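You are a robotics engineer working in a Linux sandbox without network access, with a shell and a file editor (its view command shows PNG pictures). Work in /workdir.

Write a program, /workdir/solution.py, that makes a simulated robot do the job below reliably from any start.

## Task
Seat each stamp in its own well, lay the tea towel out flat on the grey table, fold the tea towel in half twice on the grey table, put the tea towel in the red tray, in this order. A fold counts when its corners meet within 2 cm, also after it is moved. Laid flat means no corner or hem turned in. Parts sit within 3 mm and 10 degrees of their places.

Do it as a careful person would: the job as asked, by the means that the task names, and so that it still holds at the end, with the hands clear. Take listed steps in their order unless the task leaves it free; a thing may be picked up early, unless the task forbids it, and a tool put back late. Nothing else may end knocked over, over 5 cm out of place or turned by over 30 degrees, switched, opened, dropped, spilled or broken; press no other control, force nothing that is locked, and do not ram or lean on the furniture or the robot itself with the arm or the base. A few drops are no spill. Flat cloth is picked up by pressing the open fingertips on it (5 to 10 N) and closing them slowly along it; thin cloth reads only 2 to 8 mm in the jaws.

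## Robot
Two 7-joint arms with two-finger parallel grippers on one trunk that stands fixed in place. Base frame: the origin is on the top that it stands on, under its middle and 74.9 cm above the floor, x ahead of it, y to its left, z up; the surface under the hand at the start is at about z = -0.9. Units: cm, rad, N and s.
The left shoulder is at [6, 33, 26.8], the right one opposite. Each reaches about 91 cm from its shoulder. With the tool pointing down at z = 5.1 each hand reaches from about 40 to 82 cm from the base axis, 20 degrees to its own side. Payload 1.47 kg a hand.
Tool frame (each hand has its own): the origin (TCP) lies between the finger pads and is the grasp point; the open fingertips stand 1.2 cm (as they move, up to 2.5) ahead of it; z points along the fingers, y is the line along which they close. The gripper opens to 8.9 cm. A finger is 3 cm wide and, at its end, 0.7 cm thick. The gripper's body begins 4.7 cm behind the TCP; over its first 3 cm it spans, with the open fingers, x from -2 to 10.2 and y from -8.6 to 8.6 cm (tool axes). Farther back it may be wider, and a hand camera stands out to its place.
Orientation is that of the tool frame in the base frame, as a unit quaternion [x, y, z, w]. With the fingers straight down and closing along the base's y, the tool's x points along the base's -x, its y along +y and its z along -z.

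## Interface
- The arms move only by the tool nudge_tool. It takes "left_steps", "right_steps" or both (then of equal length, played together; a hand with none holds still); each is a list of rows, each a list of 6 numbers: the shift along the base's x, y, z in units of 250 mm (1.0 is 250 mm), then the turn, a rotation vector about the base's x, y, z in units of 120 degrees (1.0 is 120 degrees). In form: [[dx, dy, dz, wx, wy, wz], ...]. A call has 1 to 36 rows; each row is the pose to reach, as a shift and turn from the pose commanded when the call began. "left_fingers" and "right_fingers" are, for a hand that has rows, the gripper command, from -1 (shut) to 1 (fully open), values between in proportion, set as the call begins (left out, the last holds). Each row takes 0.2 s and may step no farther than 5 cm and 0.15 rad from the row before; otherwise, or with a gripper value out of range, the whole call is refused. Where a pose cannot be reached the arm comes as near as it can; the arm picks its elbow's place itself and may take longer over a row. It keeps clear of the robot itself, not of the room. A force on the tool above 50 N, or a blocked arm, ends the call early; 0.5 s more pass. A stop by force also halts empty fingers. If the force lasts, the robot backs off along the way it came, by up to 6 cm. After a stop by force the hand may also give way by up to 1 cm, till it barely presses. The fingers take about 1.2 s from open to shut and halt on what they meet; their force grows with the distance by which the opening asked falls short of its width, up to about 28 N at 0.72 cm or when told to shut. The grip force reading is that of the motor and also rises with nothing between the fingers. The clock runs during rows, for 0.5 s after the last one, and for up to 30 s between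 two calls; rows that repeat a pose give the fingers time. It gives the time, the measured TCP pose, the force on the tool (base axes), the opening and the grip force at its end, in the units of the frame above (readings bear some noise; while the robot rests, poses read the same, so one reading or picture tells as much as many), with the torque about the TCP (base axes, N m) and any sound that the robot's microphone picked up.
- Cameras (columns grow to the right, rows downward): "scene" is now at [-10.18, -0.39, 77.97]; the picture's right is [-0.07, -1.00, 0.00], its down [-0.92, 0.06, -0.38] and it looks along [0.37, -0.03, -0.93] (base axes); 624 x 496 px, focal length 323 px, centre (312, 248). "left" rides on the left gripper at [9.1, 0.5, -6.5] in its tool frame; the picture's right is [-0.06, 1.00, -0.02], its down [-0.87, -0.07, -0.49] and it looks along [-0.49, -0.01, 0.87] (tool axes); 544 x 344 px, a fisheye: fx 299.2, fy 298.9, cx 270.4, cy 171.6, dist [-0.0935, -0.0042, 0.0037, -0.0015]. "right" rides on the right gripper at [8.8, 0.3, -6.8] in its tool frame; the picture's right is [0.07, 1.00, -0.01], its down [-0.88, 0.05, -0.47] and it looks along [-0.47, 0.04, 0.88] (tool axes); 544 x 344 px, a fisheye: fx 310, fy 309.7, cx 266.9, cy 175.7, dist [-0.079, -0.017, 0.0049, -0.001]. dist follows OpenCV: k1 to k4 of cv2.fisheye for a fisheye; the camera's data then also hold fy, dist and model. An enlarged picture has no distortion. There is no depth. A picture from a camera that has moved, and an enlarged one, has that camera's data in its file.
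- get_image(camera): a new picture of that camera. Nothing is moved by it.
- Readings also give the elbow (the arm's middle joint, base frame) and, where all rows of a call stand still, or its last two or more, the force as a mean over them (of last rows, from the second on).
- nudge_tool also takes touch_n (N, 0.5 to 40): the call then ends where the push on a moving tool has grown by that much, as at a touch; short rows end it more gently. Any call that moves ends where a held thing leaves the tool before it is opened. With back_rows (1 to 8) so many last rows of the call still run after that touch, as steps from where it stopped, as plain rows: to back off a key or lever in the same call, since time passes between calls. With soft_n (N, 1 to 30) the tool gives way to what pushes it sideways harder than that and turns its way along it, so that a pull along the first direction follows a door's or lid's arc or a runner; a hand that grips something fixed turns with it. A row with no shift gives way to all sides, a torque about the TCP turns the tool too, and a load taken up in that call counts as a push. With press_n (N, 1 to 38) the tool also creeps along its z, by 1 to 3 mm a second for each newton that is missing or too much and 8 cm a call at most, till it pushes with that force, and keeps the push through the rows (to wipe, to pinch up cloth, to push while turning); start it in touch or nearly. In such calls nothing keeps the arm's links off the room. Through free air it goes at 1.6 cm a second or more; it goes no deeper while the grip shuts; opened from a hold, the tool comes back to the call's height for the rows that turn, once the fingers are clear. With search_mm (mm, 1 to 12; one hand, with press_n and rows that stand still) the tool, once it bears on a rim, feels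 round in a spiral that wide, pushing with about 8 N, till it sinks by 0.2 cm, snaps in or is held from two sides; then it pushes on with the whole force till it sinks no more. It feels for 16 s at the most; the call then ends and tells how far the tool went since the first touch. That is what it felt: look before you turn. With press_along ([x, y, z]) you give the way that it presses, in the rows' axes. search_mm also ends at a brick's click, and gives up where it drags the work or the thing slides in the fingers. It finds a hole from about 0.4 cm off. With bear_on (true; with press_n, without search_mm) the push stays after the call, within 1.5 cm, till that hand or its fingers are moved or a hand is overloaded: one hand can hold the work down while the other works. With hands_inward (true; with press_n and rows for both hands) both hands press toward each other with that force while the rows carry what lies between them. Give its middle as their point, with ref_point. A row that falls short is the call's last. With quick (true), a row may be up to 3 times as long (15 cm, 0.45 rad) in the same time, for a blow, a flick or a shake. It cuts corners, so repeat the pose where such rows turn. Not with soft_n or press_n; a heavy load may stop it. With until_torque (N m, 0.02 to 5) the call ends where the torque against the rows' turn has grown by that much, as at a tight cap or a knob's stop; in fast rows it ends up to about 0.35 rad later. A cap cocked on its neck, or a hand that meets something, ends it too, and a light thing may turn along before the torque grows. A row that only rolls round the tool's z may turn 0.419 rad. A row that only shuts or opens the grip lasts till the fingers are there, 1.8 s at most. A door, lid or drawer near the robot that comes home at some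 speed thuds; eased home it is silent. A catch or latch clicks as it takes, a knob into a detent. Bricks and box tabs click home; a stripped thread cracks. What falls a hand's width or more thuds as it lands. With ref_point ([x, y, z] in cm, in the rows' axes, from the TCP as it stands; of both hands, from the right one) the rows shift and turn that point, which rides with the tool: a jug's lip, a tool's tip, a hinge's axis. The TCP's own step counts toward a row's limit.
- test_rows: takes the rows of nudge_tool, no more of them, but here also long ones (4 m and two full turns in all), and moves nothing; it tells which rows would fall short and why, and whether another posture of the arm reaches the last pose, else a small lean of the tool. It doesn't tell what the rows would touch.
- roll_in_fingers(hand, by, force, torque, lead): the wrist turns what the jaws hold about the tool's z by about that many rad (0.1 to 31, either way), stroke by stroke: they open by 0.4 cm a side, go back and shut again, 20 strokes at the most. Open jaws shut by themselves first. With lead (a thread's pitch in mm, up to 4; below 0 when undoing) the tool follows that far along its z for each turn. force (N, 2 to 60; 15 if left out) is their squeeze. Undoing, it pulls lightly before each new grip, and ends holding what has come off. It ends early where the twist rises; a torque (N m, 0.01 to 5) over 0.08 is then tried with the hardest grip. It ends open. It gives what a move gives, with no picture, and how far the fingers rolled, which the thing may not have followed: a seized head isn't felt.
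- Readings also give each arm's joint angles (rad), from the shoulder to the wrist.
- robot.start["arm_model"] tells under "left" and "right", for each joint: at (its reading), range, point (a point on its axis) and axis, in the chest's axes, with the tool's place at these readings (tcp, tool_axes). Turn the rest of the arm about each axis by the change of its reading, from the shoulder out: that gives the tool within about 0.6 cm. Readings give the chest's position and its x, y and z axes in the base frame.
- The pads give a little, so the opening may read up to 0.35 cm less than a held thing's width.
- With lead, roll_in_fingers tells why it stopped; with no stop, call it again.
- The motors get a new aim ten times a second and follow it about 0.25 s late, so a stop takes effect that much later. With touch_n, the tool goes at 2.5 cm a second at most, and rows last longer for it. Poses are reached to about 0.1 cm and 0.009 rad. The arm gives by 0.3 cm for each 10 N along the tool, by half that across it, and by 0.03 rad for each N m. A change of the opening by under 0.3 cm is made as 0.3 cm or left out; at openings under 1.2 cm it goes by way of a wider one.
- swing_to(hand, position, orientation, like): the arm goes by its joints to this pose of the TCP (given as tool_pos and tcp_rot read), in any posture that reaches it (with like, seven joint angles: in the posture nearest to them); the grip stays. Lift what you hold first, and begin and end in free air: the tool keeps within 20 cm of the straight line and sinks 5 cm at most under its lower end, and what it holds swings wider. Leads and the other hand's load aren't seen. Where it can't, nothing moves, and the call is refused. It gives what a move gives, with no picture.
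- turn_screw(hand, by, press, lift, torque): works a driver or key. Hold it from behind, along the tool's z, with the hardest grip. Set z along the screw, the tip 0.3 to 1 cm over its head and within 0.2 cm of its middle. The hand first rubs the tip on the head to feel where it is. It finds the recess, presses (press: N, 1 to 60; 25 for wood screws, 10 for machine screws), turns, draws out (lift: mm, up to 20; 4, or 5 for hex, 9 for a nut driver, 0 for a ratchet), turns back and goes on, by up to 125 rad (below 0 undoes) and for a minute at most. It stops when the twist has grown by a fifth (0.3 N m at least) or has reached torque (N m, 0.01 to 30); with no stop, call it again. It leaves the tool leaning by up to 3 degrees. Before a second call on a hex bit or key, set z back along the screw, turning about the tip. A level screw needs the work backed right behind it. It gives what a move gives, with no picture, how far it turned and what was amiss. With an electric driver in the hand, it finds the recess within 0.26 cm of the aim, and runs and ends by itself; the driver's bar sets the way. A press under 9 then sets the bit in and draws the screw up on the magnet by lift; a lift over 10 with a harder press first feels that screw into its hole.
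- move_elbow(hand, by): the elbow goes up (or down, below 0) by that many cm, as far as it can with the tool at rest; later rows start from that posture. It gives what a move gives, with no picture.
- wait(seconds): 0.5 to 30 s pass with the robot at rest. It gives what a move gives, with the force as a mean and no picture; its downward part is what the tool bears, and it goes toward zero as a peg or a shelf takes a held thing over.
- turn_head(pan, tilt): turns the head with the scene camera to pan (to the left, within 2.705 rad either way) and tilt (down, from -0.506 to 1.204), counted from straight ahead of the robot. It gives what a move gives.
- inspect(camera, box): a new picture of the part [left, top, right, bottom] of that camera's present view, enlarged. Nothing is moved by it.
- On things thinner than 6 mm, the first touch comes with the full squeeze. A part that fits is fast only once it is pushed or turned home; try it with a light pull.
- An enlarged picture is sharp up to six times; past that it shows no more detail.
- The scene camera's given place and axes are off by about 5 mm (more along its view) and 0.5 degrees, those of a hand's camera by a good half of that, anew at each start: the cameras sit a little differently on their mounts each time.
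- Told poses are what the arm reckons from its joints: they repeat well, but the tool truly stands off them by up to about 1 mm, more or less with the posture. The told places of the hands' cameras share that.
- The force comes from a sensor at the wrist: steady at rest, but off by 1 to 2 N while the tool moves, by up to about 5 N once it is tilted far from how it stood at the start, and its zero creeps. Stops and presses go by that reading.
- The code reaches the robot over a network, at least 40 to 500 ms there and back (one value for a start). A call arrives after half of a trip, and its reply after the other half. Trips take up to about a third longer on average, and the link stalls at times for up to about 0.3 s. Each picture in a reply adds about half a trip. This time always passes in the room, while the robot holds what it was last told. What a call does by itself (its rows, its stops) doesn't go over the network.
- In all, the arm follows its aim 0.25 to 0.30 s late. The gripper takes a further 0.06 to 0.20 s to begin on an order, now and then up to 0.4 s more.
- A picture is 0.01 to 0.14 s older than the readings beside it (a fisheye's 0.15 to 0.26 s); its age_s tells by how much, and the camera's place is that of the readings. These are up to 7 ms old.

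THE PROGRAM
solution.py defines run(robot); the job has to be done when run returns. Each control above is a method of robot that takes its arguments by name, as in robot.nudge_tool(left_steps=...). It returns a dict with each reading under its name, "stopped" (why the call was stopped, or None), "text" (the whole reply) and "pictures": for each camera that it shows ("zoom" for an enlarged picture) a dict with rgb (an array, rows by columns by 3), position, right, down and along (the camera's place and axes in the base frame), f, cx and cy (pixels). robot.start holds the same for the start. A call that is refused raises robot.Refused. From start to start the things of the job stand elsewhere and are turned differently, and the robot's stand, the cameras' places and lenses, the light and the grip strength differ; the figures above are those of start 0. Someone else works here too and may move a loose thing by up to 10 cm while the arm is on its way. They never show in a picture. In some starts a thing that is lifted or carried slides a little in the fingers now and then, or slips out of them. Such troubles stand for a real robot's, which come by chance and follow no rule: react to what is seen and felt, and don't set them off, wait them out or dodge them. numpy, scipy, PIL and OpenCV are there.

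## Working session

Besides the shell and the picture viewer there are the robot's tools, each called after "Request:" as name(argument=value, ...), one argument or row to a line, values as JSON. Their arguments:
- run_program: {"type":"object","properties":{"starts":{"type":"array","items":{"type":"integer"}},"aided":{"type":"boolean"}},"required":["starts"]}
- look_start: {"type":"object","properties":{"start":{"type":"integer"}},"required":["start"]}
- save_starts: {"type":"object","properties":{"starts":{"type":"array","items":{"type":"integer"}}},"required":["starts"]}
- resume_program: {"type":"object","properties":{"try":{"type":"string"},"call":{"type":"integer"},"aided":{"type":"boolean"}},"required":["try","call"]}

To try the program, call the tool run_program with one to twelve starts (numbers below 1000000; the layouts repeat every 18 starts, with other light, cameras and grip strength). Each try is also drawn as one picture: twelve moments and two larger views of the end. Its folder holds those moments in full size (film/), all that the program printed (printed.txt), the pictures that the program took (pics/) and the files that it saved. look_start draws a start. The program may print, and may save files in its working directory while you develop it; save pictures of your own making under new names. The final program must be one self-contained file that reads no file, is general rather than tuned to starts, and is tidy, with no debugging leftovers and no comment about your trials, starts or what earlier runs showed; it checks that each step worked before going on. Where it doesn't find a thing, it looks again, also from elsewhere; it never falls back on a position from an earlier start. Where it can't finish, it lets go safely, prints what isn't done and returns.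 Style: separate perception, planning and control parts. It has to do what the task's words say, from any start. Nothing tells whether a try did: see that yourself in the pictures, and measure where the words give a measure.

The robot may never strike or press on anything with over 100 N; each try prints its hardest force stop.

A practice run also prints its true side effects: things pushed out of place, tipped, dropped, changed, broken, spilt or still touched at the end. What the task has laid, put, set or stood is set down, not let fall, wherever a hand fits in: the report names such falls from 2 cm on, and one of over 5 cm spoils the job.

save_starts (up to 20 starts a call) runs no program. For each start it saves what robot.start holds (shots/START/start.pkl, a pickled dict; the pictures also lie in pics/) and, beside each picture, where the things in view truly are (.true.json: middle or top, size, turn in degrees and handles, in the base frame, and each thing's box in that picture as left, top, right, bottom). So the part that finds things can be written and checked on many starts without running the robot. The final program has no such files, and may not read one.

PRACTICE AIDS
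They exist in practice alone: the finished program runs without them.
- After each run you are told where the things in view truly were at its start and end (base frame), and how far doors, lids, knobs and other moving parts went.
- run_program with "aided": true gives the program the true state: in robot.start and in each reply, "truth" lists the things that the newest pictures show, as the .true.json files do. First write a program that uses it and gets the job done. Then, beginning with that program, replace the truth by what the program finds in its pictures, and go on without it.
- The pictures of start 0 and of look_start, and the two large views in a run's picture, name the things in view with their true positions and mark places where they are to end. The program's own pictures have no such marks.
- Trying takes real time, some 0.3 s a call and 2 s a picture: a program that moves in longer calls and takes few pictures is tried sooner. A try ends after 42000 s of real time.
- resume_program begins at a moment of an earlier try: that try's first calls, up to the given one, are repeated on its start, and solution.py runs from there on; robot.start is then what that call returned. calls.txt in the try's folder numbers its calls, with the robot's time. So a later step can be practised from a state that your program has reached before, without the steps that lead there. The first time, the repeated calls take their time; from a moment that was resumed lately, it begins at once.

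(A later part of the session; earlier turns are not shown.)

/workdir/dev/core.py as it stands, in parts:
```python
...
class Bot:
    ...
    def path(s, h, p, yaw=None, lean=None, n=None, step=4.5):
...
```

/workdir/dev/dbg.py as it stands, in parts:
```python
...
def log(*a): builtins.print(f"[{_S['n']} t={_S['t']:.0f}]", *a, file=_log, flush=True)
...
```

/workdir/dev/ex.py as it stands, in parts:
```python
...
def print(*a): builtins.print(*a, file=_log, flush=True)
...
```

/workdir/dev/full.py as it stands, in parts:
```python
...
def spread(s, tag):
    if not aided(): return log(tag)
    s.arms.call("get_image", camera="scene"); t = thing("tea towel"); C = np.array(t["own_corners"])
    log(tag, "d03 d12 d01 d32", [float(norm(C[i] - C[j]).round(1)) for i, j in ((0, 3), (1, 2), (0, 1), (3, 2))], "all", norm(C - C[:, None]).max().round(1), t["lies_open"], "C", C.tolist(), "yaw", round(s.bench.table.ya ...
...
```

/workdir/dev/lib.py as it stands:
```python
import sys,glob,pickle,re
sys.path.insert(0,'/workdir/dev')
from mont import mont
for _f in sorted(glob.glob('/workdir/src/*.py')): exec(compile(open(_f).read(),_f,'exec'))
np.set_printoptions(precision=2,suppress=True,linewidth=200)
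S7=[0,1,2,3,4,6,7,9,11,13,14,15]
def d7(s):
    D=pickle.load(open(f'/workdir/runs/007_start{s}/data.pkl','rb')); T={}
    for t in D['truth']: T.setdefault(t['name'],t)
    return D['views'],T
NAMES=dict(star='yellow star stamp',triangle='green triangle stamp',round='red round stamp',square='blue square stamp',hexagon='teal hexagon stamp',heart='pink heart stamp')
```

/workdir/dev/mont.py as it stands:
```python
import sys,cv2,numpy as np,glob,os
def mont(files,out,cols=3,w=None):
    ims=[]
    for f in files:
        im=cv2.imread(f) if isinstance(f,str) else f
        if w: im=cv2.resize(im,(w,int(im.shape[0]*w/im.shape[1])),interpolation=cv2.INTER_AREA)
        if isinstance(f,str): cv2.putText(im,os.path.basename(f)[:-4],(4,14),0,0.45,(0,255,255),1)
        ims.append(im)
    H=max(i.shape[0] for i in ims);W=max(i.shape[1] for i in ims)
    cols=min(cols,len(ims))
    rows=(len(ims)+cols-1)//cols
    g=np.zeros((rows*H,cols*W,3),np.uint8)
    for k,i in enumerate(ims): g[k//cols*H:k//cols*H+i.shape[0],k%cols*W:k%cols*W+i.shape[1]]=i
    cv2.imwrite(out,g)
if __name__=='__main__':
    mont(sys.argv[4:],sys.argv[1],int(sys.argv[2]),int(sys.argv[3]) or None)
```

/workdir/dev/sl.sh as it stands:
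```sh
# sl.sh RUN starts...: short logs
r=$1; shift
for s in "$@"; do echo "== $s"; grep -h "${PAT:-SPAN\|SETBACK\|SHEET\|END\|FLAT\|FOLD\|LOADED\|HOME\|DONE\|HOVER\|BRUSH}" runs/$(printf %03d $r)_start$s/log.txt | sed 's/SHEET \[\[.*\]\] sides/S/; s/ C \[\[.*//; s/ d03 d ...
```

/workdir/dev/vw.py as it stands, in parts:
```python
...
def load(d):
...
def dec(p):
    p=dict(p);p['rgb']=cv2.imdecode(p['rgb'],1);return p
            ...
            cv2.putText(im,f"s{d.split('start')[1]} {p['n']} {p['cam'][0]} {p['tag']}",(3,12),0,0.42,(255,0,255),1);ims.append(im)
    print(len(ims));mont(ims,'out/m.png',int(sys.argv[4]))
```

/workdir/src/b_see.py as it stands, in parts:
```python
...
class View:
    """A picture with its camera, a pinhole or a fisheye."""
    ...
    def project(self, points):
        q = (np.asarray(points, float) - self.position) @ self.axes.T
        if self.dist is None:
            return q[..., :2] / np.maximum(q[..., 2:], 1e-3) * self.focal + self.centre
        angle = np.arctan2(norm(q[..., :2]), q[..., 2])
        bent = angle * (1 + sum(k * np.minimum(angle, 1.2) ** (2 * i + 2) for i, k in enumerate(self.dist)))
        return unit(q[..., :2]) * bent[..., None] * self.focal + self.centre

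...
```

Request:
run_program(
  starts=[0,1,2,3,4,5,6,7,8,9,11,13],
  aided=true,
)

```text
start 0: the program ran to its end; ended at 1393 s after 778 calls; force stops 0; side effects: none; picture: runs/031_start0/film.png
truly, at the start (base frame, cm): yellow star stamp middle [43.3, -37.0, 1.5], turned -107.0 degrees; green triangle stamp middle [55.4, -27.8, 0.9], turned 21.0 degrees; red round stamp middle [46.7, -48.6, 1.5], turned -44.0 degrees; blue square stamp middle [51.2, -38.5, 1.5], turned 173.0 degrees; teal hexagon stamp middle [43.4, -27.2, 1.2], turned -131.0 degrees; pink heart stamp middle [43.1, -43.0, 1.5], turned -142.0 degrees; tea towel middle [33.8, -5.0, 1.4], its own corners [[20.1, -6.8, -0.8], [34.8, -9.8, -0.8], [43.3, 0.2, -0.8], [29.3, -6.7, 5.5]], 21% lying open; grey table top [21.6, -2.6, -0.9], turned -93.0 degrees; red tray top [43.3, 22.5, -0.5], turned -76.0 degrees; grey project board middle [39.6, -37.8, -0.4], turned 75.0 degrees; wooden stamp holder middle [33.4, -36.2, 0.4], turned 75.0 degrees; red tray middle [43.3, 22.5, 0.6], turned 104.0 degrees
truly, at the end (base frame, cm): yellow star stamp middle [29.9, -41.6, 2.0], turned -140.0 degrees; green triangle stamp middle [30.4, -36.4, 2.0], turned 76.0 degrees; red round stamp middle [32.1, -31.7, 2.0], turned -42.0 degrees; blue square stamp middle [34.6, -42.7, 2.0], turned 166.0 degrees; teal hexagon stamp middle [35.7, -37.8, 2.0], turned -164.0 degrees; pink heart stamp middle [36.9, -32.9, 2.0], turned 76.0 degrees; tea towel middle [43.8, 24.2, -0.1], its own corners [[31.6, 29.7, -0.4], [34.8, 30.8, 0.0], [31.4, 28.1, 0.3], [31.6, 29.0, -0.1]], 26% lying open; grey table top [21.6, -2.6, -0.9], turned -93.0 degrees; red tray top [43.3, 23.0, -0.5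], turned -76.0 degrees; red tray middle [43.3, 23.0, 0.6], turned 104.0 degrees; grey project board middle [39.8, -38.3, -0.4], turned 76.0 degrees; wooden stamp holder middle [33.3, -37.2, 0.4], turned 76.0 degrees; dauber middle [52.7, 68.7, 1.8], turned -93.0 degrees
Starting over with the towel: a corner or a hem is turned in.
Starting over with the towel: no long hem was found.
All steps are done.

start 1: the program ran to its end; ended at 1696 s after 1012 calls; force stops 0; side effects: none; picture: runs/031_start1/film.png
truly, at the start (base frame, cm): yellow star stamp middle [42.1, -38.3, 2.0], turned 102.0 degrees; green triangle stamp middle [56.6, -28.7, 1.4], turned -71.0 degrees; red round stamp middle [44.3, -45.3, 2.0], turned 54.0 degrees; blue square stamp middle [47.6, -29.3, 2.0], turned 0.0 degrees; teal hexagon stamp middle [41.4, -30.6, 2.0], turned 18.0 degrees; pink heart stamp middle [54.4, -41.9, 2.0], turned 113.0 degrees; tea towel middle [36.3, 5.9, 1.3], its own corners [[22.9, 2.3, -0.5], [39.0, 1.6, -0.5], [46.1, 12.9, -0.5], [31.4, 5.8, 3.9]], 23% lying open; grey table top [19.7, -2.9, -0.6], turned -90.0 degrees; red tray top [38.5, 32.2, -0.2], turned -90.0 degrees; wooden stamp holder middle [32.7, -39.7, 1.1], turned 102.0 degrees; grey project board middle [39.2, -38.3, -0.1], turned 102.0 degrees; red tray middle [38.5, 32.2, 0.8], turned 90.0 degrees
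truly, at the end (base frame, cm): yellow star stamp middle [31.0, -45.6, 3.0], turned 102.0 degrees; green triangle stamp middle [30.2, -39.4, 3.0], turned -18.0 degrees; red round stamp middle [28.8, -34.4, 3.0], turned 56.0 degrees; blue square stamp middle [36.8, -44.5, 3.0], turned 12.0 degrees; teal hexagon stamp middle [35.6, -38.8, 3.0], turned 42.0 degrees; pink heart stamp middle [34.6, -33.2, 3.0], turned 102.0 degrees; tea towel middle [38.8, 33.1, 0.3], its own corners [[28.8, 41.6, -0.1], [30.0, 40.6, 0.3], [27.9, 39.4, 1.1], [27.4, 39.2, 0.4]], 25% lying open; grey table top [19.7, -2.9, -0.6], turned -90.0 degrees; red tray top [38.6, 32.5, -0.2], turned -90.0 degrees; red tray middle [38.6, 32.5, 0.8], turned 90.0 degrees; grey project board middle [39.2, -38.3, -0.1], turned 102.0 degrees; wooden stamp holder middle [32.8, -39.4, 1.1], turned 102.0 degrees
Starting over with the towel: the hands would meet.
Starting over with the towel: the towel does not lie folded in the tray.
Starting over with the towel: the hands would meet.
All steps are done.

start 2: the program ran to its end; ended at 782 s after 508 calls; force stops 0; side effects: none; picture: runs/031_start2/film.png
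truly, at the start (base frame, cm): yellow star stamp middle [49.7, -34.0, 2.2], turned 21.0 degrees; green triangle stamp middle [58.6, -19.7, 1.9], turned 123.0 degrees; red round stamp middle [49.4, -40.4, 2.2], turned -21.0 degrees; blue square stamp middle [57.6, -31.6, 2.2], turned -57.0 degrees; teal hexagon stamp middle [51.3, -19.8, 1.9], turned -162.0 degrees; pink heart stamp middle [59.4, -39.6, 2.2], turned 71.0 degrees; tea towel middle [39.2, 2.0, 1.4], its own corners [[27.4, -6.5, -0.3], [43.1, -2.3, -0.3], [45.6, 11.1, -0.3], [32.5, 9.3, -0.1]], 27% lying open; grey table top [21.4, 0.0, -0.4], turned -84.0 degrees; red tray top [35.9, 33.0, 0.0], turned -75.0 degrees; wooden stamp holder middle [37.9, -35.3, 0.9], turned 105.0 degrees; grey project board middle [44.7, -33.5, 0.1], turned 105.0 degrees; red tray middle [35.9, 33.0, 1.0], turned 105.0 degrees
truly, at the end (base frame, cm): yellow star stamp middle [36.5, -41.1, 2.8], turned 33.0 degrees; green triangle stamp middle [34.7, -36.1, 2.8], turned 104.0 degrees; red round stamp middle [33.8, -30.8, 2.8], turned -23.0 degrees; blue square stamp middle [41.9, -39.9, 2.8], turned -75.0 degrees; teal hexagon stamp middle [40.5, -34.6, 2.8], turned -135.0 degrees; pink heart stamp middle [39.2, -29.3, 2.8], turned 105.0 degrees; tea towel middle [36.5, 34.0, 0.5], its own corners [[25.3, 39.5, 1.6], [24.8, 37.9, 0.1], [24.9, 37.8, 0.3], [25.9, 36.9, 0.4]], 26% lying open; grey table top [21.4, 0.0, -0.4], turned -84.0 degrees; red tray top [35.9, 33.1, 0.0], turned -75.0 degrees; grey project board middle [44.7, -33.5, 0.1], turned 105.0 degrees; wooden stamp holder middle [37.9, -35.3, 0.9], turned 105.0 degrees; red tray middle [35.9, 33.1, 1.0], turned 105.0 degrees
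All steps are done.

start 3: the program ran to its end; ended at 1899 s after 1149 calls; force stops 0; side effects: none; picture: runs/031_start3/film.png
truly, at the start (base frame, cm): yellow star stamp middle [42.0, -31.4, 2.3], turned 24.0 degrees; green triangle stamp middle [45.5, -36.9, 2.3], turned -91.0 degrees; red round stamp middle [42.4, -50.4, 2.0], turned -88.0 degrees; blue square stamp middle [41.7, -42.7, 2.3], turned 169.0 degrees; teal hexagon stamp middle [51.8, -30.4, 2.3], turned -17.0 degrees; pink heart stamp middle [49.0, -47.4, 2.3], turned 177.0 degrees; tea towel middle [38.0, -3.7, 1.7], its own corners [[25.7, -9.8, -0.1], [41.3, -8.3, -0.1], [44.9, 5.1, -0.1], [31.4, 1.8, 0.3]], 26% lying open; grey table top [17.4, -5.0, -0.2], turned -89.0 degrees; red tray top [36.5, 29.9, 0.2], turned -86.0 degrees; grey project board middle [38.0, -38.6, 0.3], turned 89.0 degrees; wooden stamp holder middle [31.7, -38.5, 1.3], turned 89.0 degrees; red tray middle [36.5, 29.9, 1.3], turned 94.0 degrees
truly, at the end (base frame, cm): yellow star stamp middle [28.8, -43.7, 3.0], turned 17.0 degrees; green triangle stamp middle [29.1, -38.0, 3.0], turned -31.0 degrees; red round stamp middle [28.9, -33.0, 3.0], turned -92.0 degrees; blue square stamp middle [34.1, -44.0, 3.2], turned 179.0 degrees; teal hexagon stamp middle [34.4, -38.6, 3.2], turned -31.0 degrees; pink heart stamp middle [34.6, -33.1, 3.2], turned 89.0 degrees; tea towel middle [49.0, -1.4, 0.5], its own corners [[49.1, -20.1, 1.2], [38.8, 4.9, 0.0], [53.4, 23.6, 1.9], [35.1, -11.9, -0.1]], 51% lying open; grey table top [17.4, -5.0, -0.2], turned -89.0 degrees; red tray top [36.4, 30.0, 0.2], turned -86.0 degrees; red tray middle [36.4, 30.0, 1.3], turned 94.0 degrees;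 grey project board middle [38.0, -38.7, 0.3], turned 89.0 degrees; wooden stamp holder middle [31.7, -38.5, 1.3], turned 89.0 degrees; dauber middle [42.8, 68.6, 2.5], turned -89.0 degrees
Starting over with the towel: the towel's corners do not meet.
Starting over with the towel: the towel did not open.
Starting over with the towel: the towel did not open.
Starting over with the towel: the towel did not open.
Starting over with the towel: the towel did not open.
Starting over with the towel: no long hem was found.
Starting over with the towel: a corner or a hem is turned in.
Starting over with the towel: no long hem was found.
Gave up: the towel could not be folded and put away.
Not done: lay the towel out flat, fold it once, fold it again, put it in the tray.

start 4: the program ran to its end; ended at 1122 s after 584 calls; force stops 0; side effects: none; picture: runs/031_start4/film.png
truly, at the start (base frame, cm): yellow star stamp middle [41.8, -48.9, 1.9], turned 172.0 degrees; green triangle stamp middle [41.2, -27.4, 2.3], turned 42.0 degrees; red round stamp middle [43.4, -41.4, 2.3], turned -165.0 degrees; blue square stamp middle [54.6, -38.5, 2.3], turned -65.0 degrees; teal hexagon stamp middle [54.2, -28.6, 2.3], turned -143.0 degrees; pink heart stamp middle [55.2, -47.7, 1.7], turned -115.0 degrees; tea towel middle [38.8, -6.3, 1.9], its own corners [[24.3, -9.8, 0.0], [41.5, -11.2, 0.0], [48.3, 0.5, 0.0], [35.0, -0.5, 0.1]], 23% lying open; grey table top [22.4, -1.8, -0.1], turned -94.0 degrees; red tray top [41.0, 23.9, 0.3], turned -87.0 degrees; wooden stamp holder middle [32.8, -37.4, 1.2], turned 94.0 degrees; grey project board middle [40.0, -36.9, 0.4], turned 94.0 degrees; red tray middle [41.0, 23.9, 1.4], turned 93.0 degrees
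truly, at the end (base frame, cm): yellow star stamp middle [30.6, -43.1, 2.9], turned 167.0 degrees; green triangle stamp middle [29.6, -37.9, 2.9], turned 95.0 degrees; red round stamp middle [29.6, -32.8, 2.9], turned -165.0 degrees; blue square stamp middle [35.6, -42.5, 2.9], turned -84.0 degrees; teal hexagon stamp middle [35.1, -37.5, 2.9], turned -145.0 degrees; pink heart stamp middle [34.7, -32.4, 2.9], turned 94.0 degrees; tea towel middle [41.6, 24.0, 0.7], its own corners [[31.4, 31.7, 0.9], [31.1, 30.1, 0.4], [31.1, 30.8, 0.5], [30.9, 30.9, 0.7]], 26% lying open; grey table top [22.4, -1.8, -0.1], turned -94.0 degrees; red tray top [41.1, 23.5, 0.3], turned -87.0 degrees; red tray middle [41.1, 23.5, 1.4], turned 93.0 degrees; grey project board middle [40.2, -37.0, 0.4], turned 94.0 degrees; wooden stamp holder middle [32.6, -37.7, 1.2], turned 95.0 degrees
All steps are done.

start 5: the program ran to its end; ended at 838 s after 520 calls; force stops 0; side effects: none; picture: runs/031_start5/film.png
truly, at the start (base frame, cm): yellow star stamp middle [42.9, -33.9, 1.7], turned 98.0 degrees; green triangle stamp middle [46.4, -44.1, 1.7], turned -27.0 degrees; red round stamp middle [44.5, -38.9, 1.7], turned 155.0 degrees; blue square stamp middle [51.3, -44.1, 1.7], turned 30.0 degrees; teal hexagon stamp middle [52.2, -35.2, 1.7], turned 96.0 degrees; pink heart stamp middle [54.3, -46.7, 1.7], turned -57.0 degrees; tea towel middle [31.9, -6.5, 0.9], its own corners [[17.9, -12.1, -0.9], [33.5, -11.4, -0.8], [42.2, 0.8, -0.9], [24.5, -0.9, -0.7]], 26% lying open; grey table top [18.4, -6.3, -0.9], turned -90.0 degrees; red tray top [38.6, 23.5, -0.5], turned -103.0 degrees; wooden stamp holder middle [31.3, -43.0, 0.8], turned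 105.0 degrees; grey project board middle [38.4, -41.1, -0.4], turned 105.0 degrees; red tray middle [38.6, 23.5, 0.6], turned 77.0 degrees
truly, at the end (base frame, cm): yellow star stamp middle [29.8, -49.4, 2.7], turned 101.0 degrees; green triangle stamp middle [29.0, -43.2, 2.7], turned -16.0 degrees; red round stamp middle [27.5, -38.3, 2.7], turned 153.0 degrees; blue square stamp middle [35.7, -48.2, 2.7], turned 12.0 degrees; teal hexagon stamp middle [34.4, -42.5, 2.7], turned 102.0 degrees; pink heart stamp middle [33.2, -36.9, 2.7], turned 103.0 degrees; tea towel middle [38.0, 24.5, -0.2], its own corners [[29.6, 33.7, 0.0], [29.6, 34.0, -0.4], [29.6, 33.8, -0.3], [31.0, 29.2, -0.2]], 26% lying open; grey table top [18.4, -6.3, -0.9], turned -90.0 degrees; red tray top [38.5, 23.6, -0.5], turned -103.0 degrees; red tray middle [38.5, 23.6, 0.6], turned 77.0 degrees; grey project board middle [38.5, -41.1, -0.4], turned 105.0 degrees; wooden stamp holder middle [31.6, -43.2, 0.8], turned 103.0 degrees; dauber middle [44.9, 66.9, 1.7], turned -90.0 degrees
All steps are done.

start 6: the program ran to its end; ended at 982 s after 528 calls; force stops 0; side effects: none; picture: runs/031_start6/film.png
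truly, at the start (base frame, cm): yellow star stamp middle [47.5, -40.0, 1.9], turned -80.0 degrees; green triangle stamp middle [55.0, -26.3, 1.3], turned 37.0 degrees; red round stamp middle [44.9, -45.6, 1.9], turned 6.0 degrees; blue square stamp middle [44.5, -35.4, 1.9], turned -171.0 degrees; teal hexagon stamp middle [42.0, -25.0, 1.3], turned -167.0 degrees; pink heart stamp middle [54.6, -47.6, 1.3], turned -46.0 degrees; tea towel middle [36.6, 2.1, 1.5], its own corners [[22.9, -2.1, -0.5], [39.3, -3.5, -0.5], [46.2, 9.2, -0.5], [30.8, 5.6, -0.5]], 24% lying open; grey table top [21.7, -0.2, -0.6], turned -93.0 degrees; red tray top [41.6, 27.7, -0.2], turned -78.0 degrees; wooden stamp holder middle [33.4, -35.4, 1.1], turned 80.0 degrees; grey project board middle [39.9, -36.3, 0.0], turned 80.0 degrees; red tray middle [41.6, 27.7, 0.9], turned 102.0 degrees
truly, at the end (base frame, cm): yellow star stamp middle [30.0, -40.0, 2.9], turned -65.0 degrees; green triangle stamp middle [30.3, -34.9, 2.9], turned 79.0 degrees; red round stamp middle [31.8, -29.8, 2.9], turned 4.0 degrees; blue square stamp middle [34.9, -41.0, 2.9], turned 170.0 degrees; teal hexagon stamp middle [35.8, -35.9, 2.9], turned -157.0 degrees; pink heart stamp middle [36.8, -30.8, 2.9], turned 80.0 degrees; tea towel middle [42.2, 28.4, 0.1], its own corners [[31.2, 32.1, 0.4], [29.9, 34.0, -0.1], [30.0, 34.1, 0.1], [30.6, 29.4, 0.2]], 27% lying open; grey table top [21.7, -0.2, -0.6], turned -93.0 degrees; red tray top [41.6, 28.2, -0.2], turned -79.0 degrees; red tray middle [41.6, 28.2, 0.9], turned 101.0 degrees; grey project board middle [40.3, -36.0, 0.0], turned 80.0 degrees; wooden stamp holder middle [33.4, -35.4, 1.1], turned 79.0 degrees
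All steps are done.

start 7: the program ran to its end; ended at 920 s after 522 calls; force stops 0; side effects: none; picture: runs/031_start7/film.png
truly, at the start (base frame, cm): yellow star stamp middle [44.3, -30.9, 1.7], turned -177.0 degrees; green triangle stamp middle [55.9, -26.2, 1.0], turned 146.0 degrees; red round stamp middle [43.6, -37.9, 1.7], turned -130.0 degrees; blue square stamp middle [54.2, -35.8, 1.7], turned 77.0 degrees; teal hexagon stamp middle [44.0, -42.8, 1.7], turned 8.0 degrees; pink heart stamp middle [51.0, -41.9, 1.7], turned 76.0 degrees; tea towel middle [31.4, -1.1, 1.5], its own corners [[18.7, -6.5, -0.7], [34.2, -5.1, -0.7], [39.2, 7.2, -0.7], [26.7, 3.7, -0.7]], 20% lying open; grey table top [20.1, -3.5, -0.8], turned -87.0 degrees; red tray top [39.9, 23.5, -0.4], turned -104.0 degrees; wooden stamp holder middle [33.4, -39.0, 0.5], turned 98.0 degrees; grey project board middle [40.4, -38.0, -0.2], turned 98.0 degrees; red tray middle [39.9, 23.5, 0.6], turned 76.0 degrees
truly, at the end (base frame, cm): yellow star stamp middle [31.1, -44.4, 2.2], turned 169.0 degrees; green triangle stamp middle [29.9, -39.2, 2.2], turned 97.0 degrees; red round stamp middle [29.9, -34.1, 2.2], turned -133.0 degrees; blue square stamp middle [36.1, -43.5, 2.2], turned 97.0 degrees; teal hexagon stamp middle [35.5, -38.5, 2.2], turned 38.0 degrees; pink heart stamp middle [35.0, -33.4, 2.2], turned 97.0 degrees; tea towel middle [41.1, 24.2, 0.0], its own corners [[33.6, 33.7, 0.2], [31.7, 30.8, -0.3], [32.5, 33.5, -0.3], [32.4, 33.3, -0.1]], 25% lying open; grey table top [20.1, -3.5, -0.8], turned -87.0 degrees; red tray top [39.9, 23.9, -0.4], turned -103.0 degrees; red tray middle [39.9, 23.9, 0.6], turned 77.0 degrees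; grey project board middle [40.1, -37.9, -0.2], turned 97.0 degrees; wooden stamp holder middle [33.0, -38.8, 0.5], turned 97.0 degrees
All steps are done.

start 8: the program ran to its end; ended at 1442 s after 894 calls; force stops 0; side effects: none; picture: runs/031_start8/film.png
truly, at the start (base frame, cm): yellow star stamp middle [42.7, -35.4, 2.4], turned 15.0 degrees; green triangle stamp middle [50.7, -36.9, 2.4], turned -59.0 degrees; red round stamp middle [40.7, -50.2, 2.4], turned 71.0 degrees; blue square stamp middle [52.8, -48.7, 2.4], turned -66.0 degrees; teal hexagon stamp middle [52.9, -41.2, 2.4], turned -31.0 degrees; pink heart stamp middle [42.9, -42.4, 2.4], turned 65.0 degrees; tea towel middle [35.5, -10.5, 1.9], its own corners [[22.3, -14.1, -0.1], [34.6, -16.2, 0.0], [44.3, -2.9, -0.1], [31.0, -3.8, 0.0]], 21% lying open; grey table top [21.2, -6.4, -0.2], turned -93.0 degrees; red tray top [42.2, 23.5, 0.2], turned -103.0 degrees; wooden stamp holder middle [32.5, -41.5, 1.5], turned 87.0 degrees; grey project board middle [39.6, -41.9, 0.3], turned 87.0 degrees; red tray middle [42.2, 23.5, 1.2], turned 77.0 degrees
truly, at the end (base frame, cm): yellow star stamp middle [29.6, -46.6, 3.4], turned 16.0 degrees; green triangle stamp middle [29.9, -40.6, 3.4], turned -31.0 degrees; red round stamp middle [29.8, -35.5, 3.4], turned 73.0 degrees; blue square stamp middle [35.2, -46.8, 3.4], turned -91.0 degrees; teal hexagon stamp middle [35.3, -41.2, 3.4], turned -31.0 degrees; pink heart stamp middle [35.5, -35.6, 3.4], turned 89.0 degrees; tea towel middle [51.3, -1.7, 1.3], its own corners [[59.3, -21.0, -0.1], [47.4, 3.8, -0.1], [50.4, 8.8, -0.1], [41.0, -5.7, 0.4]], 36% lying open; grey table top [21.2, -6.4, -0.2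], turned -93.0 degrees; red tray top [41.9, 23.3, 0.2], turned -102.0 degrees; red tray middle [41.9, 23.3, 1.2], turned 78.0 degrees; grey project board middle [39.7, -41.9, 0.3], turned 87.0 degrees; wooden stamp holder middle [32.5, -41.1, 1.5], turned 89.0 degrees; dauber middle [52.4, 64.9, 2.5], turned -93.0 degrees
Starting over with the towel: the hands would meet.
Starting over with the towel: the towel's corners do not meet.
Starting over with the towel: the hands would meet.
Starting over with the towel: no corner was free.
Starting over with the towel: the towel did not open.
Starting over with the towel: no long hem was found.
Starting over with the towel: no corner was free.
Starting over with the towel: no long hem was found.
Gave up: the towel could not be folded and put away.
Not done: lay the towel out flat, fold it once, fold it again, put it in the tray.

start 9: the program ran to its end; ended at 612 s after 344 calls; force stops 0; side effects: none; picture: runs/031_start9/film.png
truly, at the start (base frame, cm): yellow star stamp middle [48.2, -24.7, 2.1], turned 135.0 degrees; green triangle stamp middle [41.2, -26.3, 2.1], turned -85.0 degrees; red round stamp middle [41.3, -38.6, 2.1], turned -21.0 degrees; blue square stamp middle [48.0, -33.7, 2.1], turned 98.0 degrees; teal hexagon stamp middle [44.2, -20.2, 1.9], turned 154.0 degrees; pink heart stamp middle [51.8, -38.6, 2.1], turned 177.0 degrees; tea towel middle [40.8, 6.3, 1.6], its own corners [[27.7, 0.5, -0.3], [43.6, 2.3, -0.3], [49.1, 14.1, -0.3], [34.0, 6.7, 1.8]], 21% lying open; grey table top [19.3, 3.1, -0.4], turned -90.0 degrees; red tray top [42.4, 31.9, 0.0], turned -87.0 degrees; grey project board middle [38.2, -31.7, 0.2], turned 92.0 degrees; wooden stamp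 holder middle [31.3, -31.9, 1.0], turned 92.0 degrees; red tray middle [42.4, 31.9, 1.1], turned 93.0 degrees
truly, at the end (base frame, cm): yellow star stamp middle [28.8, -37.3, 2.7], turned 164.0 degrees; green triangle stamp middle [29.0, -31.3, 2.7], turned -28.0 degrees; red round stamp middle [28.4, -26.5, 2.7], turned -22.0 degrees; blue square stamp middle [34.1, -36.9, 2.7], turned 92.0 degrees; teal hexagon stamp middle [33.9, -31.7, 2.7], turned 152.0 degrees; pink heart stamp middle [55.9, -33.8, 0.7], turned 71.0 degrees; tea towel middle [40.8, 6.3, 1.6], its own corners [[27.7, 0.5, -0.3], [43.6, 2.3, -0.3], [49.1, 14.1, -0.3], [34.0, 6.7, 1.8]], 21% lying open; grey table top [19.3, 3.1, -0.4], turned -90.0 degrees; red tray top [42.4, 31.9, 0.0], turned -87.0 degrees; red tray middle [42.4, 31.9, 1.1], turned 93.0 degrees; grey project board middle [38.2, -31.6, 0.2], turned 92.0 degrees; wooden stamp holder middle [31.3, -31.7, 1.0], turned 92.0 degrees
Gave up: not seated: heart.
Not done: seat the stamps, lay the towel out flat, fold it once, fold it again, put it in the tray.

start 11: the program ran to its end; ended at 949 s after 554 calls; force stops 0; side effects: none; picture: runs/031_start11/film.png
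truly, at the start (base frame, cm): yellow star stamp middle [49.7, -28.1, 1.8], turned -87.0 degrees; green triangle stamp middle [57.1, -26.5, 1.2], turned -95.0 degrees; red round stamp middle [53.4, -33.3, 1.8], turned -140.0 degrees; blue square stamp middle [58.0, -39.8, 1.5], turned -6.0 degrees; teal hexagon stamp middle [45.0, -46.0, 1.8], turned -116.0 degrees; pink heart stamp middle [52.8, -46.5, 1.8], turned -138.0 degrees; tea towel middle [40.4, 1.9, 1.1], its own corners [[26.6, -3.9, -0.8], [42.4, -3.5, -0.8], [48.3, 9.5, -0.8], [38.3, 7.2, -0.8]], 24% lying open; grey table top [21.0, -2.4, -0.9], turned -89.0 degrees; red tray top [40.6, 27.5, -0.5], turned -88.0 degrees; grey project board middle [40.6, -37.6, -0.4], turned 97.0 degrees; wooden stamp holder middle [33.3, -38.5, 0.7], turned 97.0 degrees; red tray middle [40.6, 27.5, 0.6], turned 92.0 degrees
truly, at the end (base frame, cm): yellow star stamp middle [31.5, -44.7, 2.7], turned -119.0 degrees; green triangle stamp middle [30.9, -39.2, 2.7], turned -143.0 degrees; red round stamp middle [29.7, -33.0, 2.7], turned -142.0 degrees; blue square stamp middle [36.9, -43.9, 2.5], turned 7.0 degrees; teal hexagon stamp middle [36.2, -38.2, 2.5], turned -143.0 degrees; pink heart stamp middle [35.7, -32.4, 2.5], turned 97.0 degrees; tea towel middle [41.9, 29.5, 0.0], its own corners [[31.7, 37.6, 0.6], [31.4, 36.3, -0.4], [31.6, 36.1, -0.2], [31.5, 36.3, 0.6]], 26% lying open; grey table top [21.0, -2.4, -0.9], turned -89.0 degrees; red tray top [40.8, 28.2, -0.5], turned -88.0 degrees; red tray middle [40.8, 28.2, 0.6], turned 92.0 degrees; grey project board middle [40.6, -37.6, -0.4], turned 97.0 degrees; wooden stamp holder middle [33.3, -38.5, 0.7], turned 97.0 degrees
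All steps are done.

start 13: the program ran to its end; ended at 863 s after 499 calls; force stops 0; side effects: none; picture: runs/031_start13/film.png
truly, at the start (base frame, cm): yellow star stamp middle [49.1, -45.7, 1.8], turned 59.0 degrees; green triangle stamp middle [54.8, -34.2, 1.3], turned 81.0 degrees; red round stamp middle [42.9, -51.0, 1.7], turned -143.0 degrees; blue square stamp middle [47.1, -37.9, 1.8], turned 73.0 degrees; teal hexagon stamp middle [44.0, -32.1, 1.8], turned 153.0 degrees; pink heart stamp middle [42.3, -38.6, 1.8], turned 48.0 degrees; tea towel middle [35.1, -4.3, 1.5], its own corners [[21.5, -7.3, -0.6], [34.2, -10.3, -0.6], [43.0, 4.0, -0.6], [28.8, -4.9, 4.6]], 20% lying open; grey table top [21.9, -3.3, -0.7], turned -95.0 degrees; red tray top [45.7, 23.0, -0.3], turned -87.0 degrees; wooden stamp holder middle [30.3, -40.1, 0.6], turned 90.0 degrees; grey project board middle [37.4, -40.1, -0.2], turned 90.0 degrees; red tray middle [45.7, 23.0, 0.9], turned 93.0 degrees
truly, at the end (base frame, cm): yellow star stamp middle [27.2, -46.2, 2.5], turned 91.0 degrees; green triangle stamp middle [26.7, -40.6, 2.5], turned 91.0 degrees; red round stamp middle [27.2, -35.0, 2.5], turned -143.0 degrees; blue square stamp middle [32.9, -46.1, 2.5], turned 92.0 degrees; teal hexagon stamp middle [32.8, -40.5, 2.5], turned 152.0 degrees; pink heart stamp middle [32.9, -34.9, 2.5], turned 91.0 degrees; tea towel middle [45.4, 24.2, 0.0], its own corners [[36.4, 32.3, 0.2], [34.2, 30.7, -0.2], [33.9, 30.7, 0.0], [34.3, 30.3, 0.2]], 27% lying open; grey table top [21.9, -3.3, -0.7], turned -95.0 degrees; red tray top [45.7, 23.2, -0.3], turned -87.0 degrees; red tray middle [45.7, 23.2, 0.9], turned 93.0 degrees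; grey project board middle [37.1, -40.4, -0.2], turned 91.0 degrees; wooden stamp holder middle [30.1, -40.6, 0.6], turned 91.0 degrees; dauber middle [54.8, 67.3, 1.9], turned -95.0 degrees
All steps are done.
```

```bash
cd /workdir; PAT="SETBACK\|FLAT\|FOLD\|LOADED\|HOVER\|BRUSH\|laid" sh dev/sl.sh 31 0 1 2 3 4 5 6 7 8 11 13 | sed "s/'run', //g; s/'work', //; s/the towel//" | cut -c1-100
```

```text
== 0
[333] BRUSH 0
[341] BRUSH 3
[353] BRUSH 0
[361] BRUSH 3
[365] SETBACK a corner or a hem is turned in ['_smooth']
[413] SETBACK stopped in row 2 (left hand): the held thing left the tool ['shut_and_lift', 'shift', 
[436] SETBACK no long hem was found ['_take_long_hem']
[565] FLAT [31.5, 31.0, 43.2, 43.8] all 53.7 0.9
[606] laid [0.4, 0.6, 43.4, 42.6] all 43.4 0.5
[622] FOLD1 [0.4, 0.6, 43.4, 42.6] all 43.4 0.5
[661] laid [0.4, 1.4, 1.2, 0.9] all 1.4 0.2
[683] FOLD2 [0.4, 1.4, 1.3, 0.8] all 1.4 0.2
[722] LOADED [0.8, 4.2, 3.3, 0.9] all 4.2 0.2
[745] LOADED [0.8, 4.3, 3.4, 0.9] all 4.3 0.2
== 1
[116] SETBACK the stamp has moved ['_pick']
[282] SETBACK the hands would meet ['_pull', '_move', 'move', '_mind_hands']
[377] BRUSH 1
[385] BRUSH 2
[390] FLAT [30.8, 30.6, 43.5, 41.3] all 52.6 0.9
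[429] laid [0.8, 0.5, 43.3, 42.2] all 43.3 0.5
[444] FOLD1 [0.8, 0.6, 43.3, 42.2] all 43.3 0.5
[482] laid [0.6, 0.7, 0.2, 0.5] all 0.8 0.2
[503] FOLD2 [0.6, 0.7, 0.3, 0.6] all 0.9 0.2
[541] LOADED [1.2, 6.2, 1.7, 6.2] all 7.3 0.2
[548] SETBACK  does not lie folded in the tray ['put_in_tray', '_load']
[660] SETBACK the hands would meet ['_pull', '_move', 'move', '_mind_hands']
[789] BRUSH 3
[801] BRUSH 3
[806] FLAT [30.0, 30.6, 42.7, 42.9] all 52.8 0.9
[845] laid [2.1, 0.7, 42.3, 43.0] all 43.6 0.4
[861] FOLD1 [2.5, 0.8, 42.4, 43.2] all 43.9 0.4
[900] laid [2.3, 0.4, 1.8, 1.3] all 2.3 0.2
[921] FOLD2 [2.3, 0.5, 1.7, 1.3] all 2.3 0.2
[959] LOADED [2.7, 2.4, 1.6, 1.3] all 2.9 0.2
[979] LOADED [2.8, 2.6, 1.6, 0.9] all 3.0 0.2
== 2
[302] FLAT [30.5, 30.9, 42.3, 42.7] all 52.5 0.9
[341] laid [3.2, 0.8, 42.4, 41.1] all 42.5 0.5
[357] FOLD1 [3.1, 0.9, 42.3, 41.1] all 42.4 0.5
[395] laid [2.8, 0.7, 1.8, 1.9] all 2.8 0.2
[417] FOLD2 [2.9, 0.6, 1.8, 1.9] all 2.9 0.2
[455] LOADED [2.9, 0.2, 2.3, 1.3] all 2.9 0.2
[475] LOADED [2.9, 0.2, 2.2, 1.3] all 2.9 0.2
== 3
[385] FLAT [30.7, 30.7, 42.2, 42.7] all 52.7 0.9
[424] laid [4.8, 1.2, 42.5, 40.8] all 42.5 0.5
[440] FOLD1 [4.8, 1.2, 42.3, 40.6] all 42.3 0.5
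[453] SETBACK 's corners do not meet ['second_fold', '_fold', '_take_far_edge', '_in_shape']
[539] SETBACK  did not open ['_smooth']
[623] SETBACK  did not open ['_smooth']
[706] SETBACK  did not open ['_smooth']
[791] SETBACK  did not open ['_smooth']
[852] SETBACK no long hem was found ['_take_long_hem']
[1014] BRUSH 2
[1022] BRUSH 3
[1034] BRUSH 2
[1042] BRUSH 3
[1046] SETBACK a corner or a hem is turned in ['_smooth']
[1107] SETBACK no long hem was found ['_take_long_hem']
[1123] SETBACK  could not be folded and put away ['<module>', 'work']
== 4
[47] SETBACK the stamp has moved ['_pick']
[360] BRUSH 3
[372] BRUSH 3
[377] FLAT [31.2, 31.0, 42.6, 42.7] all 53.1 0.9
[416] laid [0.4, 0.3, 42.5, 42.6] all 42.6 0.4
[432] FOLD1 [0.4, 0.2, 42.5, 42.6] all 42.6 0.4
[472] laid [0.5, 0.2, 1.2, 1.1] all 1.2 0.2
[493] FOLD2 [0.5, 0.2, 1.1, 1.1] all 1.2 0.2
[531] LOADED [1.0, 0.7, 1.7, 0.3] all 1.7 0.2
[551] LOADED [0.9, 0.7, 1.7, 0.3] all 1.7 0.2
== 5
[313] FLAT [31.5, 31.4, 43.5, 43.1] all 53.7 1.0
[352] laid [1.0, 1.1, 43.3, 42.5] all 43.3 0.5
[368] FOLD1 [0.9, 1.0, 43.3, 42.5] all 43.3 0.5
[407] laid [5.6, 1.0, 1.7, 6.1] all 6.1 0.2
[428] FOLD2 [5.5, 1.0, 1.4, 6.2] all 6.2 0.2
[466] LOADED [4.9, 0.2, 1.2, 4.8] all 5.0 0.2
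[486] LOADED [4.8, 0.2, 0.5, 4.8] all 5.0 0.2
== 6
[163] SETBACK the stamp has moved ['_pick']
[305] BRUSH 3
[317] BRUSH 3
[322] FLAT [30.6, 30.9, 43.3, 42.6] all 53.0 0.9
[361] laid [0.7, 0.3, 43.2, 42.9] all 43.2 0.5
[377] FOLD1 [0.8, 0.3, 43.2, 42.9] all 43.2 0.5
[416] laid [3.5, 0.4, 2.1, 3.2] all 3.5 0.2
[437] FOLD2 [3.3, 0.3, 0.6, 3.3] all 3.5 0.2
[475] LOADED [3.0, 0.2, 2.3, 4.7] all 4.7 0.2
[495] LOADED [2.8, 0.2, 2.3, 4.7] all 4.7 0.2
== 7
[315] FLAT [31.5, 30.9, 42.8, 43.3] all 53.3 0.9
[354] laid [0.4, 0.8, 43.0, 42.4] all 43.1 0.5
[370] FOLD1 [0.4, 0.8, 43.0, 42.4] all 43.1 0.5
[409] laid [1.7, 0.8, 1.7, 0.8] all 1.7 0.2
[430] FOLD2 [1.6, 0.8, 1.7, 0.8] all 1.7 0.2
[468] LOADED [1.3, 2.9, 3.6, 0.4] all 3.6 0.2
[488] LOADED [1.3, 2.8, 3.5, 0.3] all 3.5 0.2
== 8
[310] SETBACK the hands would meet ['_pull', '_move', 'move', '_mind_hands']
[426] FLAT [31.1, 31.7, 43.1, 43.1] all 53.9 0.9
[465] laid [0.8, 0.6, 43.1, 42.9] all 43.3 0.5
[481] FOLD1 [0.8, 0.5, 43.0, 42.9] all 43.2 0.5
[519] laid [0.6, 1.5, 1.1, 2.6] all 2.6 0.2
[524] SETBACK 's corners do not meet ['second_fold', '_in_shape']
[561] SETBACK the hands would meet ['_take', '_move', 'move', '_mind_hands']
[600] SETBACK no corner was free ['_take_long_hem']
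[688] SETBACK  did not open ['_smooth']
[747] SETBACK no long hem was found ['_take_long_hem']
[785] SETBACK no corner was free ['_take_long_hem']
[851] SETBACK no long hem was found ['_take_long_hem']
[867] SETBACK  could not be folded and put away ['<module>', 'work']
== 11
[303] BRUSH 0
[311] BRUSH 3
[323] BRUSH 0
[331] BRUSH 3
[336] FLAT [30.6, 30.5, 43.1, 41.7] all 52.5 0.9
[375] laid [0.9, 0.9, 43.0, 42.0] all 43.0 0.5
[391] FOLD1 [1.0, 0.9, 43.1, 42.0] all 43.1 0.5
[429] laid [1.0, 0.5, 1.9, 1.1] all 2.1 0.2
[450] FOLD2 [0.8, 0.6, 1.8, 1.1] all 1.8 0.2
[500] LOADED [1.3, 0.4, 1.6, 0.8] all 1.7 0.2
[520] LOADED [1.4, 0.3, 1.7, 0.8] all 1.7 0.2
== 13
[294] FLAT [29.5, 31.3, 43.4, 43.4] all 53.4 0.9
[333] laid [1.4, 0.4, 43.3, 42.4] all 43.4 0.5
[348] FOLD1 [1.3, 0.4, 43.4, 42.5] all 43.4 0.5
[386] laid [3.7, 0.4, 0.8, 3.9] all 4.2 0.2
[407] FOLD2 [3.5, 0.4, 0.7, 3.5] all 3.8 0.2
[445] LOADED [2.9, 0.3, 2.8, 0.5] all 2.9 0.2
[465] LOADED [2.9, 0.4, 2.7, 0.5] all 2.9 0.2
```

```bash
cd /workdir && cat > dev/rel.py <<'E'
"""rel.py RUN starts stage(1|2|3): true corners relative to the fingertips, table frame"""
import sys,re,numpy as np
def turned(v,a): c,s=np.cos(a),np.sin(a); return np.array([v[0]*c-v[1]*s,v[0]*s+v[1]*c,v[2]])
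f=lambda v:'(%4.1f %4.1f %4.1f)'%tuple(v)
for s in sys.argv[2].split(','):
    st=0;out=''
    for l in open(f'runs/{int(sys.argv[1]):03d}_start{s}/log.txt'):
        tag=l.split('] ')[1].split()[0] if '] ' in l else ''
        if tag=='FLAT': st=0
        if tag in('SCOOP','FEET'):
            H=eval(l.split(tag)[1]); st+=tag=='SCOOP'
        if tag in('scooped','placed','laid','LOADED') and st==int(sys.argv[3]) and ' C ' in l:
            C=np.array(eval(l.split(' C ')[1].split(' yaw')[0])); yaw=float(l.split(' yaw ')[1].split()[0])
            r=lambda i,h:f(turned(C[i]-H[h][1],-yaw)); d=lambda i,j:f(turned(C[i]-C[j],-yaw))
            if tag=='scooped': out+=f'\ns{s} '+' '.join(str(h[2]) for h in H)
            if st==1: out+=f' {tag[0]} '+(r(3,0)+r(2,1) if tag!='laid' else d(3,0)+d(2,1))
            elif st==2: out+=f' {tag[0]} '+(r(0,0)+r(3,0) if tag!='laid' else d(0,1)+d(3,1)+d(2,1))
            else: out+=f' {tag[0]} '+d(0,1)+d(3,1)+d(2,1)
    print(out.strip())
E
python3 dev/rel.py 31 0,1,2,3,4,5,6,7,8,11,13 1; python3 dev/rel.py 31 0,1,2,4,5,6,7,8,11,13 2; python3 - <<'E'
import sys,re; sys.path.insert(0,'dev')
from lib import *
import vw
ims=[]
for s in (1,2,3,13,6):
    V=vw.load(f'runs/031_start{s}')
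    i=max(k for k,p in enumerate(V) if p['tag']=='placed' and p['cam']=='right')
    for p in (V[i-4],V[i-3],V[i-1],V[i+1]):
        v=View(vw.dec(p)); im=v.rgb[...,::-1]; w=340; k=w/im.shape[1]; im=cv2.resize(im,(w,w),interpolation=cv2.INTER_AREA)
        for j,q in enumerate(v.project(np.array(p['truth']['tea towel']['own_corners']))*k):
            if np.abs(q).max()<3000: q=tuple(int(a) for a in q); cv2.circle(im,q,2,(255,0,0),-1); cv2.putText(im,str(j),(q[0]+3,q[1]-3),0,0.45,(255,0,0),1)
        cv2.putText(im,f"s{s} {p['n']}",(3,12),0,0.42,(255,0,255),1); ims.append(im)
mont([ims[4*j+i] for i in range(4) for j in range(5)],'out/m.png',5)
E
```

```text
s0 0.2 0.16 s ( 0.6 -41.9  1.5)( 0.5 42.1  1.5) p ( 0.1 -41.3  1.7)(-0.2 41.4  1.5) l (-0.2  0.3  0.2)(-0.4 -0.5  0.1)
s1 0.17 0.2 s (-29.6 -41.1 -1.2)(-29.3 41.6 -0.5) p (-1.7 -41.2 -0.8)(-1.7 41.0 -0.3) l (-0.2  0.7 -0.3)( 0.3 -0.4 -0.2)
s1 0.17 0.2 s ( 0.2 -42.0  0.3)( 0.5 40.2  1.4) p ( 0.4 -42.1  0.6)(-0.4 40.2  1.3) l ( 1.6 -1.3  0.5)(-0.1 -0.6  0.3)
s2 0.2 0.17 s ( 0.5  1.2  1.3)( 0.2 -0.8  0.7) p (-0.0  1.2  1.4)(-0.0 -0.8  0.7) l ( 2.2 -1.4  1.8)( 0.6 -0.1  0.6)
s3 0.21 0.21 s ( 0.4  1.9  1.2)( 0.5 -0.8  1.4) p (-0.0  1.8  1.4)( 0.1 -0.8  1.5) l ( 3.1 -1.3  3.4)( 0.1  0.2  1.2)
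s4 0.16 0.2 s ( 0.5  1.1  1.5)( 0.6 -0.9  1.4) p ( 0.0  1.1  1.6)( 0.0 -1.0  1.6) l ( 0.2  0.0  0.3)(-0.3 -0.1  0.1)
s5 0.2 0.2 s ( 0.5  1.2  1.4)( 0.5 -0.7  1.3) p (-0.0  1.1  1.5)( 0.0 -0.7  1.5) l (-0.9 -0.3  0.3)(-1.0  0.5  0.0)
s6 0.19 0.19 s ( 0.6  1.2  1.4)( 0.4 -1.3  1.2) p ( 0.1  1.2  1.7)(-0.0 -1.4  1.3) l ( 0.6 -0.2  0.2)( 0.2  0.2  0.2)
s7 0.2 0.2 s ( 0.6  1.2  1.6)( 0.6 -1.3  1.4) p ( 0.0  1.3  1.8)( 0.0 -1.2  1.5) l ( 0.2  0.2  0.3)(-0.3  0.7  0.0)
s8 0.15 0.21 s (-29.2 -41.6 -0.9)(-29.8 41.8 -0.9) p (-1.4 -41.9 -0.9)(-2.7 41.4 -0.9) l ( 0.7  0.3 -0.1)(-0.5  0.2 -0.3)
s11 0.17 0.17 s ( 0.6  0.9  1.5)( 0.5 -0.3  1.3) p (-0.0  0.9  1.6)( 0.1 -0.3  1.2) l ( 0.6 -0.6  0.2)( 0.4  0.4  0.7)
s13 0.2 0.2 s ( 0.6  1.0  1.6)( 0.3 -1.9  0.7) p ( 0.0  1.0  1.7)( 0.0 -1.8  0.7) l (-1.0 -1.0  0.1)( 0.3 -0.1  0.2)
s0 0.29 s (-41.6  7.9 -1.1)(-41.4  8.0 -0.8) p (-2.8  7.2 -1.1)(-2.6  7.4 -1.0) l (-1.0  0.0 -0.6)(-0.8  0.2 -0.3)(-1.3 -0.5  0.1)
s1 0.29 s (-41.5  6.8 -0.7)(-41.0  7.0 -1.0) p (-2.8  7.3 -0.9)(-2.3  7.4 -1.3) l ( 0.2 -0.0 -0.1)( 0.7  0.2 -0.3)( 0.7 -0.0  0.2)
s1 0.29 s (-40.2  9.2 -1.0)(-41.6  7.4 -0.4) p (-1.7  8.3 -1.4)(-3.0  6.5 -1.0) l ( 0.6  0.9 -1.4)(-0.8 -0.9 -1.2)(-0.1 -0.2 -0.3)
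s2 0.28 s ( 2.1  7.6  0.3)(-0.5  5.8  1.4) p (-1.2  7.5  1.6)(-2.1  5.4  0.4) l (-0.4 -0.3  1.7)(-0.4 -2.5  0.0)(-0.1 -0.6  0.3)
s4 0.29 s ( 2.2  7.6  0.5)( 1.8  7.3  1.2) p (-1.2  7.6  2.0)(-1.9  7.2  1.3) l (-1.0  0.2  0.5)(-1.2 -0.1  0.2)(-0.1  0.1  0.2)
s5 0.29 s ( 2.0  7.0  1.2)( 1.7  7.6  1.3) p ( 2.2  5.9  2.7)( 0.0  2.2 -1.2) l (-0.7 -0.5  1.5)( 2.2 -5.1  0.3)( 0.6  0.8  0.0)
s6 0.28 s ( 1.9  8.1  0.2)( 1.4  7.5  0.9) p (-1.8  7.5  1.8)(-2.1  4.6 -1.0) l ( 0.7 -0.2  2.0)( 0.8 -3.3  0.4)( 0.3 -0.1  0.2)
s7 0.27 s ( 2.0  7.9 -1.1)( 2.1  7.7  0.3) p (-1.2  7.9 -0.2)(-2.7  7.2 -0.1) l ( 1.4  0.6  0.7)(-0.1  0.1  0.2)( 0.7  0.3  0.2)
s8 0.29 s (-41.4  6.8 -0.9)(-41.0  6.3 -0.9) p (-2.3  7.2 -1.2)(-2.1  6.6 -1.4) l ( 0.8 -0.5 -0.4)( 1.1 -1.1 -0.5)( 0.2  0.4  1.4)
s11 0.29 s ( 1.8  8.1  0.8)( 1.1  7.4  1.0) p (-1.4  8.1  2.0)(-1.3  7.3  1.5) l ( 0.2  1.5  1.2)( 0.4  0.6  0.9)( 0.4 -0.3  0.2)
s13 0.26 s ( 2.9  7.2 -0.9)( 1.9  8.0  0.5) p (-1.8  7.2  1.1)(-1.5  4.0 -1.1) l ( 0.4 -0.5  0.4)( 0.8 -4.1  0.3)(-0.1 -0.3  0.2)
```

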